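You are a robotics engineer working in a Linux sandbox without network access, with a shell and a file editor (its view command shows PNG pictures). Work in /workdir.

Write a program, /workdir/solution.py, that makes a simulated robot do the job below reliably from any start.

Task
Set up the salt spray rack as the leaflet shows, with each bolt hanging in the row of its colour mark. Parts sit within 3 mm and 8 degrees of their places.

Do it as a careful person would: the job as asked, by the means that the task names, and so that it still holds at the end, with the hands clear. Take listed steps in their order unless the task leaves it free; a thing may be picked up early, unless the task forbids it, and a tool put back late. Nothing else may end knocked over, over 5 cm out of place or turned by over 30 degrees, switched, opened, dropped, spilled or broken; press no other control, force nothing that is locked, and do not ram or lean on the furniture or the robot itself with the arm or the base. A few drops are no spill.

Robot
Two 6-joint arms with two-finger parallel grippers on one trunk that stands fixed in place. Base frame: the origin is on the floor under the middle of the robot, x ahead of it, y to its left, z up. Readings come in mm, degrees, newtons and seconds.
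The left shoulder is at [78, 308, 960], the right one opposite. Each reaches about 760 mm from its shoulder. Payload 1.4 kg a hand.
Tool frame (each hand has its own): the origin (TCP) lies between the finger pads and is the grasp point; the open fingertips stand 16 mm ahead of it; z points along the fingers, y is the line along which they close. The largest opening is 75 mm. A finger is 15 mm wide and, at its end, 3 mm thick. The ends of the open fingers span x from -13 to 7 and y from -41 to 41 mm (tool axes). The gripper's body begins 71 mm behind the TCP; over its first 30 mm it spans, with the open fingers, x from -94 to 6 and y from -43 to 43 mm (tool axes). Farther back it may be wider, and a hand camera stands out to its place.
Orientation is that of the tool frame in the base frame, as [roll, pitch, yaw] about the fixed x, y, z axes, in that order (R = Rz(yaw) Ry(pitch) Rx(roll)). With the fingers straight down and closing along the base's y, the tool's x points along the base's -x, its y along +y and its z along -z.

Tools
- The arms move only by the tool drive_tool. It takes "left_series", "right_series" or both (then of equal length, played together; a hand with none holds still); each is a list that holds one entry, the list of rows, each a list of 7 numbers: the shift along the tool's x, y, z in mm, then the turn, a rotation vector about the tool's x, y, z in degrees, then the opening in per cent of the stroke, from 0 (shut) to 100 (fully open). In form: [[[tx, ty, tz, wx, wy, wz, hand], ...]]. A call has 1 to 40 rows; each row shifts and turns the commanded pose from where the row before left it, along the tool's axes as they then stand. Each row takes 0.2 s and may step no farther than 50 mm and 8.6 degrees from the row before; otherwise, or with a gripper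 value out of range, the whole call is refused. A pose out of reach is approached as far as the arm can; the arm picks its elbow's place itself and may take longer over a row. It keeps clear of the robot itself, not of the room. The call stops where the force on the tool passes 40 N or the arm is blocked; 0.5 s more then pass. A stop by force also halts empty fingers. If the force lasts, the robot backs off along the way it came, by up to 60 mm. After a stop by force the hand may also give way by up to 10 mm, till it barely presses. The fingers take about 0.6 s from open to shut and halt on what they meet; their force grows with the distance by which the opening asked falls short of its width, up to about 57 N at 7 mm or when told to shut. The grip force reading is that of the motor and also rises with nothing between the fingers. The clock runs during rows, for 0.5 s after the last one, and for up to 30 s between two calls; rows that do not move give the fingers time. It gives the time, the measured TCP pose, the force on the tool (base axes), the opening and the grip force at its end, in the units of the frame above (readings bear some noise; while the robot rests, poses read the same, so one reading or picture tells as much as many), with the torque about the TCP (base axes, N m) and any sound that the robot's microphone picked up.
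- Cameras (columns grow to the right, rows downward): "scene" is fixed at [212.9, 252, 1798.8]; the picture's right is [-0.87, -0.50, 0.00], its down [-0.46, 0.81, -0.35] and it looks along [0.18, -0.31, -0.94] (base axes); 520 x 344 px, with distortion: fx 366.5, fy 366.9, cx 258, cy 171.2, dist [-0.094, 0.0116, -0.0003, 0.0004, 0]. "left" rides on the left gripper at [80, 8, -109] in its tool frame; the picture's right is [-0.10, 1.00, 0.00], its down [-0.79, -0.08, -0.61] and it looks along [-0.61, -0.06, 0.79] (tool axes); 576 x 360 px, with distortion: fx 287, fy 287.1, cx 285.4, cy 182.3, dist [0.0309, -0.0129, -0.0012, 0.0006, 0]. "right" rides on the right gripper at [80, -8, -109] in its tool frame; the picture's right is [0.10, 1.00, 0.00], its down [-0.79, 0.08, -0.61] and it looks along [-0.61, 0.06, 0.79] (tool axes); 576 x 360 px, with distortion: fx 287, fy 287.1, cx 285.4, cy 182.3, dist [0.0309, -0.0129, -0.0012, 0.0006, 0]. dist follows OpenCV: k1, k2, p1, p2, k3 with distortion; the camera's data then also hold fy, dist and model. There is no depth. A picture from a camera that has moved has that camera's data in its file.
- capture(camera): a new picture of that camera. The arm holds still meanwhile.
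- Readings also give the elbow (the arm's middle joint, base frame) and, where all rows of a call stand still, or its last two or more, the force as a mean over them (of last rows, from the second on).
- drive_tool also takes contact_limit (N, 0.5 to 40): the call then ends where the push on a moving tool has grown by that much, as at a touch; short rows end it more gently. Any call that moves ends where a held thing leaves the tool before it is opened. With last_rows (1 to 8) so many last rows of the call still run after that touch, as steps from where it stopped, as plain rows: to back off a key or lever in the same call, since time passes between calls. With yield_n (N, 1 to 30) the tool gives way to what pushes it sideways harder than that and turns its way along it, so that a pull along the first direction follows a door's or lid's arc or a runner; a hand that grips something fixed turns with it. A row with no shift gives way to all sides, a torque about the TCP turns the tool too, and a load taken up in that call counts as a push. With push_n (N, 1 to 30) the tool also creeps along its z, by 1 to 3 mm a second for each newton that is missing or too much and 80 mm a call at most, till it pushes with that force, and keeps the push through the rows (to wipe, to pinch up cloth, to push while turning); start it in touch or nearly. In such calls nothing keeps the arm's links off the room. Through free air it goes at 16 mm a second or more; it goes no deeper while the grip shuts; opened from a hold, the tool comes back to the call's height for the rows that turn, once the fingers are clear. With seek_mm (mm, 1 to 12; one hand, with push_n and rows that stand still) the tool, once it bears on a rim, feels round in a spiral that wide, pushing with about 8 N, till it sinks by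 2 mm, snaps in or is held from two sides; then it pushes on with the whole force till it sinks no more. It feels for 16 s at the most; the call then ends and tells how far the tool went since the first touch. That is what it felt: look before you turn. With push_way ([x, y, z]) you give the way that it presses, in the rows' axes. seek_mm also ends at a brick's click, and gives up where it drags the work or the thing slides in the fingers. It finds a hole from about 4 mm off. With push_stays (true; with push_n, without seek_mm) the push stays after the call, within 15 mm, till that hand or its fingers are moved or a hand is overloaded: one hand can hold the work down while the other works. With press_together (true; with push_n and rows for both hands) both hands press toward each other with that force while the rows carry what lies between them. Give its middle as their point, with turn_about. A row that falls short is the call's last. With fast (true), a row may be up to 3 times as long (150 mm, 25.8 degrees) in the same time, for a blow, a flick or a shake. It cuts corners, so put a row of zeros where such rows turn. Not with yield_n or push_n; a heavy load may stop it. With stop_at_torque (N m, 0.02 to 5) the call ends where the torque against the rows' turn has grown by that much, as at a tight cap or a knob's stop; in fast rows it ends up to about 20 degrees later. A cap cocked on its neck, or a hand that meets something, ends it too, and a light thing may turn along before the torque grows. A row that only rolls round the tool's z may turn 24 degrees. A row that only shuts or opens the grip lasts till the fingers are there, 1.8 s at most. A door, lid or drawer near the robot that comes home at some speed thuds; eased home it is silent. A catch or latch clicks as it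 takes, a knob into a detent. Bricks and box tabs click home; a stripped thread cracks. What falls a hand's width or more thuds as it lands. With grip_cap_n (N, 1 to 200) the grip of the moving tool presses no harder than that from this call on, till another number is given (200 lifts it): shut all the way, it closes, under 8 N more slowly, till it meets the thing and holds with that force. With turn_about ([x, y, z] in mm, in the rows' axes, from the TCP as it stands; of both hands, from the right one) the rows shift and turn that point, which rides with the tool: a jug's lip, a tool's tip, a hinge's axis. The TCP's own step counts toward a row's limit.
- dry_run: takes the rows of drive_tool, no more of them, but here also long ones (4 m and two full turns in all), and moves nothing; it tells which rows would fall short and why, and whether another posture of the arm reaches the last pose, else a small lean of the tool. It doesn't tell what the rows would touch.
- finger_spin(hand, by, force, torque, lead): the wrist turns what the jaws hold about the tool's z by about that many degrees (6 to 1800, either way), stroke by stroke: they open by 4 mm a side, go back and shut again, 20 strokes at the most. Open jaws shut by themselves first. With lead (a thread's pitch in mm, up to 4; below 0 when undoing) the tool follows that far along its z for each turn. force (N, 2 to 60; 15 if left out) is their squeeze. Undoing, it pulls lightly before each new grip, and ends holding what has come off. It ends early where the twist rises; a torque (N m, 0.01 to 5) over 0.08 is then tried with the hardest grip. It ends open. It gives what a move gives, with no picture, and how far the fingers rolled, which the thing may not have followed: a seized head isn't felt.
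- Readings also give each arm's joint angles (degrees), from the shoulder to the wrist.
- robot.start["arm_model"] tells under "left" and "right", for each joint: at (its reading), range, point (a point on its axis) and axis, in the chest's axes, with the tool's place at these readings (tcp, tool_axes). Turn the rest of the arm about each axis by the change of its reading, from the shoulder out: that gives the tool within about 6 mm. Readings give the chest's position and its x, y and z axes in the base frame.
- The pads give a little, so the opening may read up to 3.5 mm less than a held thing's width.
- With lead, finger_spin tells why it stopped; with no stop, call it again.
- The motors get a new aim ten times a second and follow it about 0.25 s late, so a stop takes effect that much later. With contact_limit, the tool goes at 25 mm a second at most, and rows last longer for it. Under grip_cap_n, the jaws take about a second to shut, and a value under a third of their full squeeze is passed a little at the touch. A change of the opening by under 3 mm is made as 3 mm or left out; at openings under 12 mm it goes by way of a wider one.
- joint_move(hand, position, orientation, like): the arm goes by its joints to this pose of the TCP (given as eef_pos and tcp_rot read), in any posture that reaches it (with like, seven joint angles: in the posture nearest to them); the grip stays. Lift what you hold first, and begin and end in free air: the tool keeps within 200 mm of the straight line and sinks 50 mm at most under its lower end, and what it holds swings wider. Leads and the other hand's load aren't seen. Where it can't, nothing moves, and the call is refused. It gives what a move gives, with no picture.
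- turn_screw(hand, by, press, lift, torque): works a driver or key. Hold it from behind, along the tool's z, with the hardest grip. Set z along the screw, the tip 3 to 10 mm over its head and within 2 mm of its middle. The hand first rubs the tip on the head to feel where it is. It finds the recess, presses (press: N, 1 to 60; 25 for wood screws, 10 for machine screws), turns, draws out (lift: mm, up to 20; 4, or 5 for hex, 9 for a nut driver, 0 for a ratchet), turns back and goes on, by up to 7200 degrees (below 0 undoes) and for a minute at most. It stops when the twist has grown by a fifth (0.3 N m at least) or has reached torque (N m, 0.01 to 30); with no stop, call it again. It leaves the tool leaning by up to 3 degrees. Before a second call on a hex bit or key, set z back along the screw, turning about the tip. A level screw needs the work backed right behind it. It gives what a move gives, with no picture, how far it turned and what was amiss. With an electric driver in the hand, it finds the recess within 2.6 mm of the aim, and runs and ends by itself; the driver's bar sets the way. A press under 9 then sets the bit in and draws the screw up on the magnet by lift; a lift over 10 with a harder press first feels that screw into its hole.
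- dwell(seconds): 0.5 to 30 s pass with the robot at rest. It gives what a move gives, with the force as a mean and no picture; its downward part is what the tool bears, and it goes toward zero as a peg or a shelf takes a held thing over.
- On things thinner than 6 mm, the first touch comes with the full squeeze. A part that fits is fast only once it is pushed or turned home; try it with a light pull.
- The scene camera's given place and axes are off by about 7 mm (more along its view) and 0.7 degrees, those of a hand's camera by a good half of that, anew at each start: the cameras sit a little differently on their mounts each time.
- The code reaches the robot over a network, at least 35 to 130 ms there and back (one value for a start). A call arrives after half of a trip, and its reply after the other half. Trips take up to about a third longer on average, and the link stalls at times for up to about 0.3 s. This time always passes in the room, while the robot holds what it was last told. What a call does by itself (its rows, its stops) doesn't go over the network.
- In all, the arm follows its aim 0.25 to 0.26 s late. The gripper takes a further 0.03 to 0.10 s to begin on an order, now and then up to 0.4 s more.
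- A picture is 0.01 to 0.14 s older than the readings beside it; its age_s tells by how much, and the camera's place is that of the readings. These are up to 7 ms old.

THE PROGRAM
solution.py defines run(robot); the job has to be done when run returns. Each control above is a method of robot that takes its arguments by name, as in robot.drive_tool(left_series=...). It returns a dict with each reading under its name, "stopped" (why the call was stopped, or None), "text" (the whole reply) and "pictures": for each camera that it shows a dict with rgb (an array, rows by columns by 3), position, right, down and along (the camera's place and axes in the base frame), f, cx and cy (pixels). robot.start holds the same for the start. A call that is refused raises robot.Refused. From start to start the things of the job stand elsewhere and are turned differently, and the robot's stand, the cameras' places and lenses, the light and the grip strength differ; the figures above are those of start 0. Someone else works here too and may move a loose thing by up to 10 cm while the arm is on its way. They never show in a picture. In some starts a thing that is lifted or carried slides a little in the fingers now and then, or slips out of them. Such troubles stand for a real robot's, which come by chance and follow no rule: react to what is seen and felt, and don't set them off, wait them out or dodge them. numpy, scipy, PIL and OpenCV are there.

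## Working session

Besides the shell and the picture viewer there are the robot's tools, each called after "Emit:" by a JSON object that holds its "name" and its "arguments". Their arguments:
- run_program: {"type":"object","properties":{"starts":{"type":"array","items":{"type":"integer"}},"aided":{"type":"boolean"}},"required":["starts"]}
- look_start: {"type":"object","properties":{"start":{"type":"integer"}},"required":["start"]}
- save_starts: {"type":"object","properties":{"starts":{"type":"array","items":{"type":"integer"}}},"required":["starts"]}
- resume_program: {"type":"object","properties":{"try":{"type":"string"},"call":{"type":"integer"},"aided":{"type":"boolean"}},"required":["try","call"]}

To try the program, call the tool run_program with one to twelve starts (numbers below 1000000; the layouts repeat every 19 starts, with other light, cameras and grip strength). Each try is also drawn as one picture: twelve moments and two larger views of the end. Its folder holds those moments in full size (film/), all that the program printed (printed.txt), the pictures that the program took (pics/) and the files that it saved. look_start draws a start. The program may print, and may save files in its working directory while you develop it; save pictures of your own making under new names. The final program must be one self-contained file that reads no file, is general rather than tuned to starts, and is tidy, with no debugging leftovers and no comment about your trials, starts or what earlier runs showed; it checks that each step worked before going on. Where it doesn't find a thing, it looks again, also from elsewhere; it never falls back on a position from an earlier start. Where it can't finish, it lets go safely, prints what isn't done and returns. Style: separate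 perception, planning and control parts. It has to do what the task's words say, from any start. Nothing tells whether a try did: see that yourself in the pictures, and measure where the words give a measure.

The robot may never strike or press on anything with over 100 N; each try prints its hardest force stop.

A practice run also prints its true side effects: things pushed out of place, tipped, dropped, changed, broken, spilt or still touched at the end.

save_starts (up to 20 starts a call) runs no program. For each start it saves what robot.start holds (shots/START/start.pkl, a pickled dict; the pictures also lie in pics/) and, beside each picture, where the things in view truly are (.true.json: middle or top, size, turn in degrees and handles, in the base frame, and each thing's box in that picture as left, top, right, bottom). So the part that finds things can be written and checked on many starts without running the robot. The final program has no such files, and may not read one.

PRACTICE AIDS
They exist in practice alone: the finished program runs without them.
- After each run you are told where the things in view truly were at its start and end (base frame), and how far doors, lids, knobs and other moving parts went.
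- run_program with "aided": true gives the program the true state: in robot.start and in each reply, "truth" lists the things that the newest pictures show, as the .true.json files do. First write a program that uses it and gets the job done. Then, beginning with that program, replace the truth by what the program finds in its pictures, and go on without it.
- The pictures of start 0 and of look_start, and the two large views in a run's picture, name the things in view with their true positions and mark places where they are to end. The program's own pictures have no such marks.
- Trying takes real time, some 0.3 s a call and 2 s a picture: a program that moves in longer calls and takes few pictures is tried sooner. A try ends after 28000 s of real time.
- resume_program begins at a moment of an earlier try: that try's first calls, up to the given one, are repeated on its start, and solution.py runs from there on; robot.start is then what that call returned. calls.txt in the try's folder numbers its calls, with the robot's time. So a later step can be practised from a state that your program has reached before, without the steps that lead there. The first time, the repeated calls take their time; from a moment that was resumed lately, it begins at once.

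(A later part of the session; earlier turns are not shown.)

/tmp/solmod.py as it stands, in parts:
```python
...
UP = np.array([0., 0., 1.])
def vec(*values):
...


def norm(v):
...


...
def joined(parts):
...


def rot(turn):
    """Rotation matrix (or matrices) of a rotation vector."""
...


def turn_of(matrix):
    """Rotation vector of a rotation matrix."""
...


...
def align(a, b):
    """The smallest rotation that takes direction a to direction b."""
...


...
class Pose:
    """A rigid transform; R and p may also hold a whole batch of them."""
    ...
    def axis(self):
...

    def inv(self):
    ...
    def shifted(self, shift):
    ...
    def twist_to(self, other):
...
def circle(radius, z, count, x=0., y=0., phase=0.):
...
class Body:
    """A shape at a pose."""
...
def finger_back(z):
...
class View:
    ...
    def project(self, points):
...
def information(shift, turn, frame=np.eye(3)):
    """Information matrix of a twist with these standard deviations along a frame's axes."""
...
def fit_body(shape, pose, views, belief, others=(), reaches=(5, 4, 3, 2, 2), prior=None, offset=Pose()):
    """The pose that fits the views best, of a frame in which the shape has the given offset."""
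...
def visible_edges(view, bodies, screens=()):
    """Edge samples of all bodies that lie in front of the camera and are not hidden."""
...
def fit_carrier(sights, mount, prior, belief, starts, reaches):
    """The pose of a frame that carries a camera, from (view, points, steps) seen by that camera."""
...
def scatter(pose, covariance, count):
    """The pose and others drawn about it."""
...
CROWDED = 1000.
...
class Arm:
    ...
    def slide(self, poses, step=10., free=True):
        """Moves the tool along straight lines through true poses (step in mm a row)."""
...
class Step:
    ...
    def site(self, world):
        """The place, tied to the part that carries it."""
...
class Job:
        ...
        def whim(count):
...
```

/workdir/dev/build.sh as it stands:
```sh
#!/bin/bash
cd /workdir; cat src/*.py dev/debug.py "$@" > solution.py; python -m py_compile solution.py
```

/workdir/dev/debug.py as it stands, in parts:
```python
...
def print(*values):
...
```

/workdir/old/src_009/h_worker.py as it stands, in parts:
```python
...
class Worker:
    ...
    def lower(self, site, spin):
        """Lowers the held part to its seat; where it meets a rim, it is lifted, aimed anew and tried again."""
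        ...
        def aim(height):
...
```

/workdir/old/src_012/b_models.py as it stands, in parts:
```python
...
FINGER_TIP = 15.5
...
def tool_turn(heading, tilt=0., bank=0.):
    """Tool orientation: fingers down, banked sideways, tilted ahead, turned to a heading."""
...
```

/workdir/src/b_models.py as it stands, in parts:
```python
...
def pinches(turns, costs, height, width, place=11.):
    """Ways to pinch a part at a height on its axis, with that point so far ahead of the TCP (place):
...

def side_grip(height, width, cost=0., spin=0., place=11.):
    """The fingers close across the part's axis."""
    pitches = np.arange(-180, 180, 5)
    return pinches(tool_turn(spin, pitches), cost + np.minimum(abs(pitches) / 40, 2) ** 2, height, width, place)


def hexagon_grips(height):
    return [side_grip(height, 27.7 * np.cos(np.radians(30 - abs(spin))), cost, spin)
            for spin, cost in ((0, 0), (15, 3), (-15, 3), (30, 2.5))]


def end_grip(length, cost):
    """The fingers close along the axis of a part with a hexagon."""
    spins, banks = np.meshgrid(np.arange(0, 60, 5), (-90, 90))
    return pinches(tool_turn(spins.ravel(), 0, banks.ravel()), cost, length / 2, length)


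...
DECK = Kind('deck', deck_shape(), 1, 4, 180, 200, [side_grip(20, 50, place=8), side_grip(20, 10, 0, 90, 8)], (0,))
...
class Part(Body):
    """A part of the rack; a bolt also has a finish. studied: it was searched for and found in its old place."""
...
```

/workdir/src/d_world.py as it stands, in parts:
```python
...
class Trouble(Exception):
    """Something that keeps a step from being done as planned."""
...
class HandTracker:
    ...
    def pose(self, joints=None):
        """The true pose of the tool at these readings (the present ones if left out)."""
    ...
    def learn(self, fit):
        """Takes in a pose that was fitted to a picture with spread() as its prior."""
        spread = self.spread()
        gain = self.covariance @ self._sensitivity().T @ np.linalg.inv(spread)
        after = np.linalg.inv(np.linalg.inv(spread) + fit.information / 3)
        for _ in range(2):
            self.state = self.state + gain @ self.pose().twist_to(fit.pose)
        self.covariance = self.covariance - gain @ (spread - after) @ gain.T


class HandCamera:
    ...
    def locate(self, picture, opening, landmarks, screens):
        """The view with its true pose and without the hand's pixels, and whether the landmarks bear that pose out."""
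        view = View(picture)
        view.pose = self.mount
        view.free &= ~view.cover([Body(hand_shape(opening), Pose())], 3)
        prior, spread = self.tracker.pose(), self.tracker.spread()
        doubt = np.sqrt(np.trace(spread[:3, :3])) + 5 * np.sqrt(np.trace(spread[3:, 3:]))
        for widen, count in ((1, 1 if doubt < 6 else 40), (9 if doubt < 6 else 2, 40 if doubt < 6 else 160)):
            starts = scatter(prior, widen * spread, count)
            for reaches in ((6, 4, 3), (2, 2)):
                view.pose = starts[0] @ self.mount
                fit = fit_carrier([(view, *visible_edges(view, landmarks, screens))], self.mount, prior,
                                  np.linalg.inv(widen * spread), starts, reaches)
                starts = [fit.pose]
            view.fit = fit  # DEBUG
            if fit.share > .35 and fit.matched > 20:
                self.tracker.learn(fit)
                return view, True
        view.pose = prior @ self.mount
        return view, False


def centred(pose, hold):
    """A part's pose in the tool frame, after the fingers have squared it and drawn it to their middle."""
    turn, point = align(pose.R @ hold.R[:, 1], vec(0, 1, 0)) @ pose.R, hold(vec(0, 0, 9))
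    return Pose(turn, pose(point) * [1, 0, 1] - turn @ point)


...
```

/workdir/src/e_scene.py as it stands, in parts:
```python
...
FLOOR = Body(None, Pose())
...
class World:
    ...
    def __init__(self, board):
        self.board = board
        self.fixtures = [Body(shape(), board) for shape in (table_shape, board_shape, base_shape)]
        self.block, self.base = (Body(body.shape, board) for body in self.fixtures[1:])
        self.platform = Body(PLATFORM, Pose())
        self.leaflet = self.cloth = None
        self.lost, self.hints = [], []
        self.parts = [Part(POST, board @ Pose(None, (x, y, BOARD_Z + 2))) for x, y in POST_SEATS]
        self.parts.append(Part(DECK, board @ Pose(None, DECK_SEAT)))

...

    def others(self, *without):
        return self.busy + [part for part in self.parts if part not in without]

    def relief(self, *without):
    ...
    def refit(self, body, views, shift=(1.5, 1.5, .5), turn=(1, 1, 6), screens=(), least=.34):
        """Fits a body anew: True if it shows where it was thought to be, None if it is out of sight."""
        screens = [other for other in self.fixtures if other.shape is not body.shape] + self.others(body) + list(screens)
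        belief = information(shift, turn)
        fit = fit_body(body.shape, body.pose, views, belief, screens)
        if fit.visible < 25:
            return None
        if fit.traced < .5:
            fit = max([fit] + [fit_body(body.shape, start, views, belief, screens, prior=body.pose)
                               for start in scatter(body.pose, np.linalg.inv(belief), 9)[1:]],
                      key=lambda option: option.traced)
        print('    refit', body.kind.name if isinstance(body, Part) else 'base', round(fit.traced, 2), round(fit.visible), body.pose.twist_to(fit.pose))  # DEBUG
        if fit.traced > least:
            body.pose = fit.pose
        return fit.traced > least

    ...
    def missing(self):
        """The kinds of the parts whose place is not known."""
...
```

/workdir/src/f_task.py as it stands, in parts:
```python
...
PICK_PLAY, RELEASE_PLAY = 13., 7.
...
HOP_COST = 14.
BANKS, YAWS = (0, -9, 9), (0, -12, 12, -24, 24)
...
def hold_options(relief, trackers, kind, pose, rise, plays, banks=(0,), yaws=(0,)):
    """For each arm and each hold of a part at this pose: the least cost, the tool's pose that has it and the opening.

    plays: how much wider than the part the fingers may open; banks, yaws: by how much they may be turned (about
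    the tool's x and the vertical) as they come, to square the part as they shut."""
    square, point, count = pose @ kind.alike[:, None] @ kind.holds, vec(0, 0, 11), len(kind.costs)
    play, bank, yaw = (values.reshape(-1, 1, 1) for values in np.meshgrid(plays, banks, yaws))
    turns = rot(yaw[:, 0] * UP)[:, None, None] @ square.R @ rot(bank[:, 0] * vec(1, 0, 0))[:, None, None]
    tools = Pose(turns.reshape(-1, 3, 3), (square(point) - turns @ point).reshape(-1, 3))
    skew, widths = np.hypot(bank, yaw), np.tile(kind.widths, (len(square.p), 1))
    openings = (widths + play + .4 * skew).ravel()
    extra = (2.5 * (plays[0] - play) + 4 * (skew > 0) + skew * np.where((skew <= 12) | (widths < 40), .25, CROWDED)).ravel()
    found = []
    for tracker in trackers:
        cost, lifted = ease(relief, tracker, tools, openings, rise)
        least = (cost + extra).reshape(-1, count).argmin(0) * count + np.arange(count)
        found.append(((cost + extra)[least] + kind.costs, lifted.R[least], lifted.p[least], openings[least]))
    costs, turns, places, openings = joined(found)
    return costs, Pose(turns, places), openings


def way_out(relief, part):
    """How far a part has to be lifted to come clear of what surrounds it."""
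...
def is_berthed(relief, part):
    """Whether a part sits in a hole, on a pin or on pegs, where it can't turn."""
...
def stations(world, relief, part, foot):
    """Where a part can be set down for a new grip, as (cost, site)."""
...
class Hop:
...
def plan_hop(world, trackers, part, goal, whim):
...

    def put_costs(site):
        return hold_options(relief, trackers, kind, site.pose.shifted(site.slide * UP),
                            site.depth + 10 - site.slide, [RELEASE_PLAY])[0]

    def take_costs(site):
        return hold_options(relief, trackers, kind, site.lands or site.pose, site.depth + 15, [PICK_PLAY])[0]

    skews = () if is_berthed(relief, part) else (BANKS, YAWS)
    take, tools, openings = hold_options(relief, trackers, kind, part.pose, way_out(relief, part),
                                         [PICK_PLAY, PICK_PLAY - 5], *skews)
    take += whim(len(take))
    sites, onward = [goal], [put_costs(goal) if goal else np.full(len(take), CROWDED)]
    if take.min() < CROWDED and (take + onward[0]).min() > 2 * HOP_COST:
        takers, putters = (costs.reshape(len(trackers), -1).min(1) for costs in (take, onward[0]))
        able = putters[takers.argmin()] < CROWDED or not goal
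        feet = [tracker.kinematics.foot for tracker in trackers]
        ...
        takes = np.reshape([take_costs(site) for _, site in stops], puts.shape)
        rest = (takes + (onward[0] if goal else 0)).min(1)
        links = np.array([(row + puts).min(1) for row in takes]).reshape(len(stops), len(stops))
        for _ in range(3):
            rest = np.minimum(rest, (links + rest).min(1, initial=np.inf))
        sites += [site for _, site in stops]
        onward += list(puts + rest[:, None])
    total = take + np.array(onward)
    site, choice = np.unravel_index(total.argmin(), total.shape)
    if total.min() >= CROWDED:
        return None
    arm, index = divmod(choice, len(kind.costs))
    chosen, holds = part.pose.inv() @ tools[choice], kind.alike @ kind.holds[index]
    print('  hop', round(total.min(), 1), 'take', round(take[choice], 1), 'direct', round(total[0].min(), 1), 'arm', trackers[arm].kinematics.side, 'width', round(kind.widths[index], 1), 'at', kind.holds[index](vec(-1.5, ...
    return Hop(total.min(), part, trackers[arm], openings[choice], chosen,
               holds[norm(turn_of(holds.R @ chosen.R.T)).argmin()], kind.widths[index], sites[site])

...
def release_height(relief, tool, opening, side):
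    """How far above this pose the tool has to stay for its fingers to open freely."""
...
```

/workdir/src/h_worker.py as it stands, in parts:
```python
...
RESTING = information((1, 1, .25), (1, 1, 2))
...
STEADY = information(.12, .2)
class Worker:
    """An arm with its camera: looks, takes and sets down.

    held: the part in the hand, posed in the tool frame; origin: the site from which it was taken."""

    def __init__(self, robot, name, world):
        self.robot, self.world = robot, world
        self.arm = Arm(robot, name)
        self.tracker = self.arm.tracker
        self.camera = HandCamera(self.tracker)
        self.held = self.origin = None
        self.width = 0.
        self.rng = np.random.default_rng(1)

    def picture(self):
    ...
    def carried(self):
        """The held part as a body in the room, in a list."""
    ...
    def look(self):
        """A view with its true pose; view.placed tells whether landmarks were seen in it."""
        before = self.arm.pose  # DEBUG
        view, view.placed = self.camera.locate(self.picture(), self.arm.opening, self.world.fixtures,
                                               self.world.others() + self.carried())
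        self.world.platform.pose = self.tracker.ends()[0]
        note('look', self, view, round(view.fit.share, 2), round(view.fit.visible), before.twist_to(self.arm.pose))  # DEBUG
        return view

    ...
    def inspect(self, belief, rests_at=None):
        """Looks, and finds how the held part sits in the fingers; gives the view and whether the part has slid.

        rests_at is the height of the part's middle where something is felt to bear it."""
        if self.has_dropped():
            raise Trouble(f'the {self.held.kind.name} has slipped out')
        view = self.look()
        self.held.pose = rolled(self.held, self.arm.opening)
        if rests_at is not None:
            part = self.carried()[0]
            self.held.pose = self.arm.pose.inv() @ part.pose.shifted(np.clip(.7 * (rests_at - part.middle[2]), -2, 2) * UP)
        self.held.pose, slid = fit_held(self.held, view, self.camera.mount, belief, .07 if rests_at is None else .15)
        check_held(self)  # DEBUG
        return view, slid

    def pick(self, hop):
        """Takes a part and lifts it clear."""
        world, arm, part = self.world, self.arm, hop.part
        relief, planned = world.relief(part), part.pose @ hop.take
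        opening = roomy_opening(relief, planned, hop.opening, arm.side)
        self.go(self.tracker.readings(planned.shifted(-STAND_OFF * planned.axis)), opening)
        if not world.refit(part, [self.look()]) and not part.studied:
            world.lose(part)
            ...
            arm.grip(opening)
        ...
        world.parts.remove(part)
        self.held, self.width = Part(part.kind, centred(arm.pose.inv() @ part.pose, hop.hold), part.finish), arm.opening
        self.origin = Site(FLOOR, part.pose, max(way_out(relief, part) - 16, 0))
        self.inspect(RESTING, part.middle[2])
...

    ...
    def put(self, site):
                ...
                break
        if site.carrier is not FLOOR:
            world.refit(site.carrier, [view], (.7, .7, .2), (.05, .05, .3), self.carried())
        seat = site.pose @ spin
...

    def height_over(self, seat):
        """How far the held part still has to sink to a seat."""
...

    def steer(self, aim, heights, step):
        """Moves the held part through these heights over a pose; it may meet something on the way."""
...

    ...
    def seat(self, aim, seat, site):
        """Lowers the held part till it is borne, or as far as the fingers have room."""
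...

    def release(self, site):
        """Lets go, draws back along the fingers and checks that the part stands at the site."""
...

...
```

```bash
cd /workdir; python - <<'E'
def sub(path, *pairs):
    s=open(path).read()
    for a,b in zip(pairs[::2],pairs[1::2]):
        assert a in s,(path,a)
        s=s.replace(a,b)
    open(path,'w').write(s)
def cut(path,start,end,new):
    s=open(path).read(); a=s.index(start); b=s.index(end,a) if end else len(s)
    open(path,'w').write(s[:a]+new+s[b:])
import inspect
open('dev/ed.py','w').write('''def sub(path, *pairs):
    s=open(path).read()
    for a,b in zip(pairs[::2],pairs[1::2]):
        assert a in s,(path,a)
        s=s.replace(a,b)
    open(path,'w').write(s)
def cut(path,start,end,new):
    s=open(path).read(); a=s.index(start); b=s.index(end,a) if end else len(s)
    open(path,'w').write(s[:a]+new+s[b:])
''')
P='src/d_world.py'
sub(P,'''        """Takes in a pose that was fitted to a picture with spread() as its prior."""
        spread = self.spread()
''','''        """Takes in a pose that was fitted to a picture; a surprising one makes the filter less sure of itself."""
        surprise = self.pose().twist_to(fit.pose)
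        if surprise @ np.linalg.solve(self.spread(), surprise) > 60:
            self.covariance = self.covariance + np.diag(self.SPREAD ** 2) / 25
        spread = self.spread()
''')
cut(P,"        for widen, count in ((1, 1 if doubt","        view.pose = prior @ self.mount\n        return view, False",'''        best = None
        for widen, count in ((1, 1), (9, 40)) if doubt < 6 else ((1, 40), (2, 160)):
            starts = scatter(prior, widen * spread, count)
            for reaches in ((6, 4, 3), (2, 2)):
                view.pose = starts[0] @ self.mount
                fit = fit_carrier([(view, *visible_edges(view, landmarks, screens))], self.mount, prior,
                                  np.linalg.inv(widen * spread), starts, reaches)
                starts = [fit.pose]
            if best is None or fit.matched > 1.08 * best.matched + 10:
                best = fit
            if best.share > .55:
                break
        view.fit = best  # DEBUG
        placed = best.share > .35 and best.matched > 20
        if placed:
            self.tracker.learn(best)
        view.pose = self.tracker.pose() @ self.mount
        return view, placed
''')
sub(P,"        return view, placed\n        view.pose = prior @ self.mount\n        return view, False\n","        return view, placed\n")
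cut(P,"def centred(",None,'''PAD_GIVE = .8


def squeezed(kind, pose, hold, opening):
    """A part's pose in the tool frame after the fingers have shut on it: drawn to their middle,
    and turned toward its hold as far as their opening tells."""
    turns = rot(np.linspace(1, 0, 9)[:, None] * turn_of(align(pose.R @ hold.R[:, 1], vec(0, 1, 0)))) @ pose.R
    point = hold(vec(0, 0, 9))
    poses = Pose(turns, pose(point) * [1, 0, 1] - turns @ point)
    x, y, z = np.moveaxis(poses(kind.skin), -1, 0)
    pinched = np.where((z < FINGER_TIP + 1) & (x < 7) & (x > finger_back(z) - 1), y, 0)
    return poses[(abs(np.ptp(pinched, axis=1) - opening - PAD_GIVE) + np.linspace(0, 1, 9)).argmin()]


def rolled(part, opening):
    """A held part's pose; a hexagon that leaves the fingers at this opening has rolled onto its flats."""
    if part.kind.period != 60 or abs(opening + PAD_GIVE - 24) > 1.5:
        return part.pose
    spin = np.degrees(np.arctan2(part.pose.R[1, 0], part.pose.R[1, 1]))
    return part.pose @ Pose(rot(-((spin + 30) % 60 - 30) * UP))


def fit_held(held, view, mount, belief, before):
    """A held part's pose in the tool frame, the share of its edges that is traced there, and whether it has slid.

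    belief is the information matrix of its pose so far, before the share traced so far. A slide counts
    where it shows plainly, or where the old pose no longer fits as it did."""
    tool = view.pose @ mount.inv()
    part = tool @ held.pose
    grip = Pose(part.R, tool(vec(0, 0, 9)))
    offset, loose = grip.inv() @ part, information((3, .6, 3), (1, 8, 2), tool.R)
    kept = fit_body(held.shape, grip, [view], belief, offset=offset)
    starts = scatter(grip, np.linalg.inv(loose), 1 if kept.traced > max(.55, before - .07) else 14)
    if kept.traced < .35:
        loose = information((4, 1, 4), (8, 20, 8), tool.R)
        starts += scatter(grip, np.linalg.inv(loose), 20)
        starts += [grip.moved(np.append(np.zeros(3), swing * tool.R[:, 1])) for swing in range(-96, 97, 8)]
    moved = max((fit_body(held.shape, start, [view], loose, prior=grip, offset=offset) for start in starts),
                key=lambda fit: fit.traced * min(fit.visible / (.9 * kept.visible + 1), 1))
    pixels = [view.project((fit.pose @ offset)(held.kind.skin)) for fit in (kept, moved)]
    slid = (moved.traced > max(kept.traced + (.06 if kept.traced < before - .07 else .15), .4)
            and norm(pixels[1] - pixels[0]).mean() > 1.2)
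    print('    inspect', 'SLID' * int(slid), round(kept.traced, 2), round(moved.traced, 2), round(kept.visible), round(norm(pixels[1] - pixels[0]).mean(), 1), held.pose.twist_to(tool.inv() @ kept.pose @ offset), held.pose.twist_to(tool.inv() @ moved.pose @ offset))  # DEBUG
    fit = moved if slid else kept
    return tool.inv() @ fit.pose @ offset if fit.traced > .3 else held.pose, fit.traced, slid
''')

P='src/b_models.py'
cut(P,"def side_grip(","def end_grip(",'''def side_grip(height, width, cost=0., spin=0., place=11.):
    """The fingers close across the part's axis. A long part is best not held with its axis toward the camera."""
    pitches = np.arange(-180, 180, 5)
    costs = cost + np.minimum(abs(pitches) / 40, 2) ** 2 + 6 * (height > 50) * np.exp(-((pitches + 30) / 17) ** 2)
    return pinches(tool_turn(spin, pitches), costs, height, width, place)


def hexagon_grips(height):
    return [side_grip(height, 27.7 * np.cos(np.radians(30 - abs(spin))), cost, spin)
            for spin, cost in ((0, 0), (15, 3), (-15, 3), (30, 2.5))]


''')

P='src/f_task.py'
sub(P,"the least cost, the tool's pose that has it and the opening.","the least cost, and the tool's pose, opening and skew that have it.",
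'''    openings = (widths + play + .4 * skew).ravel()
''','''    openings, skews = (widths + play + .4 * skew).ravel(), (skew + 0 * widths).ravel()
''','''lifted.p[least], openings[least]))
    costs, turns, places, openings = joined(found)
    return costs, Pose(turns, places), openings''','''lifted.p[least], openings[least], skews[least]))
    costs, turns, places, openings, skews = joined(found)
    return costs, Pose(turns, places), openings, skews''')
cut(P,"    def put_costs(site):","    def take_costs",'''    def put_costs(site):
        return hold_options(relief, trackers, kind, site.pose.shifted(site.slide * UP),
                            site.depth + 10 - site.slide, [RELEASE_PLAY])[0]

''')
cut(P,"    skews = () if is_berthed","    site, choice = np.unravel",'''    take, tools, openings, skews = hold_options(
        relief, trackers, kind, part.pose, way_out(relief, part), [PICK_PLAY, PICK_PLAY - 5],
        *(() if is_berthed(relief, part) else (BANKS, YAWS)))
    take, rough = take + whim(len(take)), 3 * np.maximum(skews - 12, 0)
    sites, onward = [goal], [put_costs(goal) if goal else np.full(len(take), CROWDED)]
    if take.min() < CROWDED and (take + rough + onward[0]).min() > 2 * HOP_COST:
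        takers, putters = (costs.reshape(len(trackers), -1).min(1) for costs in (take, onward[0]))
        handed_over = goal and putters[takers.argmin()] >= CROWDED
        foot = vec(20, 0, 0) if handed_over else trackers[takers.argmin()].kinematics.foot
        stops = [stop for stop in stations(world, relief, part, foot)
                 if goal or norm(stop[1].pose(kind.middle) - part.middle) > 60]
        puts = np.reshape([put_costs(site) + price + HOP_COST for price, site in stops], (len(stops), len(take)))
        takes = np.reshape([take_costs(site) for _, site in stops], puts.shape)
        rest = (takes + (onward[0] if goal else 0)).min(1)
        links = np.array([(row + puts).min(1) for row in takes]).reshape(len(stops), len(stops))
        for _ in range(3):
            rest = np.minimum(rest, (links + rest).min(1, initial=np.inf))
        sites += [site for _, site in stops]
        onward += list(puts + rest[:, None])
    total = take + np.array([costs + rough * bool(site and site.depth) for site, costs in zip(sites, onward)])
''')

P='src/h_worker.py'
sub(P,'''        view, view.placed = self.camera.locate(self.picture(), self.arm.opening, self.world.fixtures,
                                               self.world.others() + self.carried())''','''        landmarks = self.world.landmarks()
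        view, view.placed = self.camera.locate(self.picture(), self.arm.opening, landmarks,
                                               self.world.others(*landmarks) + self.carried())''',
"        self.width = 0.\n","        self.width = self.traced = 0.\n",
"    held: the part in the hand, posed in the tool frame; origin: the site from which it was taken.\"\"\"","""    held: the part in the hand, posed in the tool frame; origin: the site from which it was taken;
    width: the opening at which it was gripped; traced: how well it last showed in that pose.\"\"\"""",
"        self.held.pose, slid = fit_held(self.held, view, self.camera.mount, belief, .07 if rests_at is None else .15)",
"        self.held.pose, self.traced, slid = fit_held(self.held, view, self.camera.mount, belief, self.traced)",
"        self.held, self.width = Part(part.kind, centred(arm.pose.inv() @ part.pose, hop.hold), part.finish), arm.opening\n",
"""        self.held = Part(part.kind, squeezed(part.kind, arm.pose.inv() @ part.pose, hop.hold, arm.opening), part.finish)
        self.width, self.traced = arm.opening, 0.
""")
cut(P,"        if site.carrier is not FLOOR:\n            world.refit","    def height_over",'''        carrier = Body(site.carrier.shape, site.carrier.pose)
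        if site.depth and site.carrier is not FLOOR:
            world.refit(carrier, [view], (1, 1, .3), (.05, .05, .3), self.carried())
        self.insert(carrier.pose @ site.local @ spin, site)
        self.release(site)

''')
cut(P,"    def steer(","    def release(",'''    def lower(self, aim, seat, start, floor):
        """Lowers the held part over its aim, from a height over the seat toward the floor, a little at a time.
        Gives the height at which it came to rest."""
        heights, height, centring = [start + 9, max(start - 8, floor - 1)], np.inf, np.zeros(3)
        for _ in range(10):
            self.arm.slide([aim.shifted(centring + rise * UP) @ self.held.pose.inv() for rise in heights], 3.5, free=False)
            before, height = height, self.height_over(seat)
            print('    lower', round(heights[-1], 1), seat.twist_to(self.arm.pose @ self.held.pose), self.arm.reply[self.arm.name + '_wrist_force'])  # DEBUG
            if height < floor + 1.5 or before - height < 1.2 and (height - heights[-1] > 10 or height < floor + 4):
                break
            heights = [min(max(height - 13, floor - 1), heights[-1] - 4)]
        return height

    def insert(self, seat, site):
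        """Brings the held part down to a seat, or as far as the fingers have room. Where it meets the rim of
        its hole or its pin, it is lifted, aimed anew and lowered again, in widening circles."""
        floor = release_height(self.world.relief(), seat @ self.held.pose.inv(), self.arm.opening, self.arm.side)
        lead = np.zeros(6)
        print('    hover', round(floor, 1), seat.twist_to(self.arm.pose @ self.held.pose))  # DEBUG
        for attempt in range(16 if site.depth else 2):
            trial = np.append(circle(np.clip(.35 * (attempt - 2), 0, 2.5), 0, 1, phase=137 * attempt), np.zeros(3))
            height = self.lower(seat.moved(lead + trial), seat, site.depth, floor)
            if height < floor + 4 + (attempt > 3) * site.slide / 2 + 3 * (not site.depth):
                return
            if 1.5 < abs(height - site.depth) < 13:
                self.inspect(RESTING, seat(self.held.kind.middle)[2] + site.depth)
            else:
                self.inspect(STEADY)
            error = seat.twist_to(self.arm.pose @ self.held.pose) - trial
            print('      seen', attempt, error + trial)  # DEBUG
            lead -= np.clip(error * vec(.6, .6, 0, .3, .3, .5), -3, 3)
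        if self.world.missing():
            self.world.hints.append(seat(self.held.kind.middle))
        raise Trouble(f'the {self.held.kind.name} does not go into its place')

''')
sub(P,"heights, height, centring = [start + 9, max(start - 8, floor - 1)], np.inf, np.zeros(3)","heights, height = [start + 9, max(start - 8, floor - 1)], np.inf","aim.shifted(centring + rise * UP)","aim.shifted(rise * UP)")
P='src/e_scene.py'
sub(P,'''    def others(self, *without):
        return self.busy + [part for part in self.parts if part not in without]
''','''    def landmarks(self):
        """What a hand's camera finds its place by."""
        return self.fixtures + [part for part in self.parts if part.kind is DECK]

    def others(self, *without):
        return self.busy + [part for part in self.parts if part not in without]
''',"        screens = [other for other in self.fixtures if other.shape is not body.shape] + self.others(body) + list(screens)\n",
"""        screens = [other for other in (*self.fixtures, *self.others(body), *screens)
                   if other.shape is not body.shape or other.pose is not body.pose]
""", "        self.block, self.base = (Body(body.shape, board) for body in self.fixtures[1:])\n","        _, self.block, self.base = self.fixtures\n",
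"if fit.visible < 25:","if fit.visible < 15:")
E
bash dev/build.sh
```

```text
(no output)
```

```bash
cd /workdir && ls && ls src dev && wc -l src/*.py dev/debug.py && cat dev/build.sh && ls runs | tail -20
```

```text
__pycache__
dev
old
pics
runs
shots
solution.py
src
start0
v
dev:
build.sh
debug.py
dims.py
ed.py
ex1.py
ex2.py
ex3.py
ex4.py
ex5.py
ex6.py
ex7.py
exlib.py
g0.py
g1.py
g2.py
g3.py
j0.py
j1.py
j2.py
j3.py
j4.py
kin.py
lib.py
mont.py
poses0.pkl
poses1.pkl
s0.py
s1.py
s2.py
s3.py
s4.py
s5.py
s6.py
s7.py
show.py
surv.py
t1.py
tr.py
v1.py
v2.py
w0.py
w1.py
w2.py
w3.py
w4.py
w5.py

src:
a_geometry.py
b_hand.py
b_models.py
c_vision.py
d_world.py
e_detect.py
e_scene.py
f_plan.py
f_task.py
g_arm.py
h_worker.py
i_job.py
   245 src/a_geometry.py
   133 src/b_hand.py
   172 src/b_models.py
   182 src/c_vision.py
   198 src/d_world.py
   253 src/e_detect.py
   136 src/e_scene.py
    74 src/f_plan.py
   229 src/f_task.py
   107 src/g_arm.py
   239 src/h_worker.py
   190 src/i_job.py
    39 dev/debug.py
  2197 total
#!/bin/bash
cd /workdir; cat src/*.py dev/debug.py "$@" > solution.py; python -m py_compile solution.py
006_start25
006_start33
007_start22
008_start22
008_start3
009_start1
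009_start2
010_start1
010_start2
011_start1
012_start0
012_start3
012_start6
012_start7
013_start0
013_start11
013_start14
013_start16
013_start3
013_start7
```

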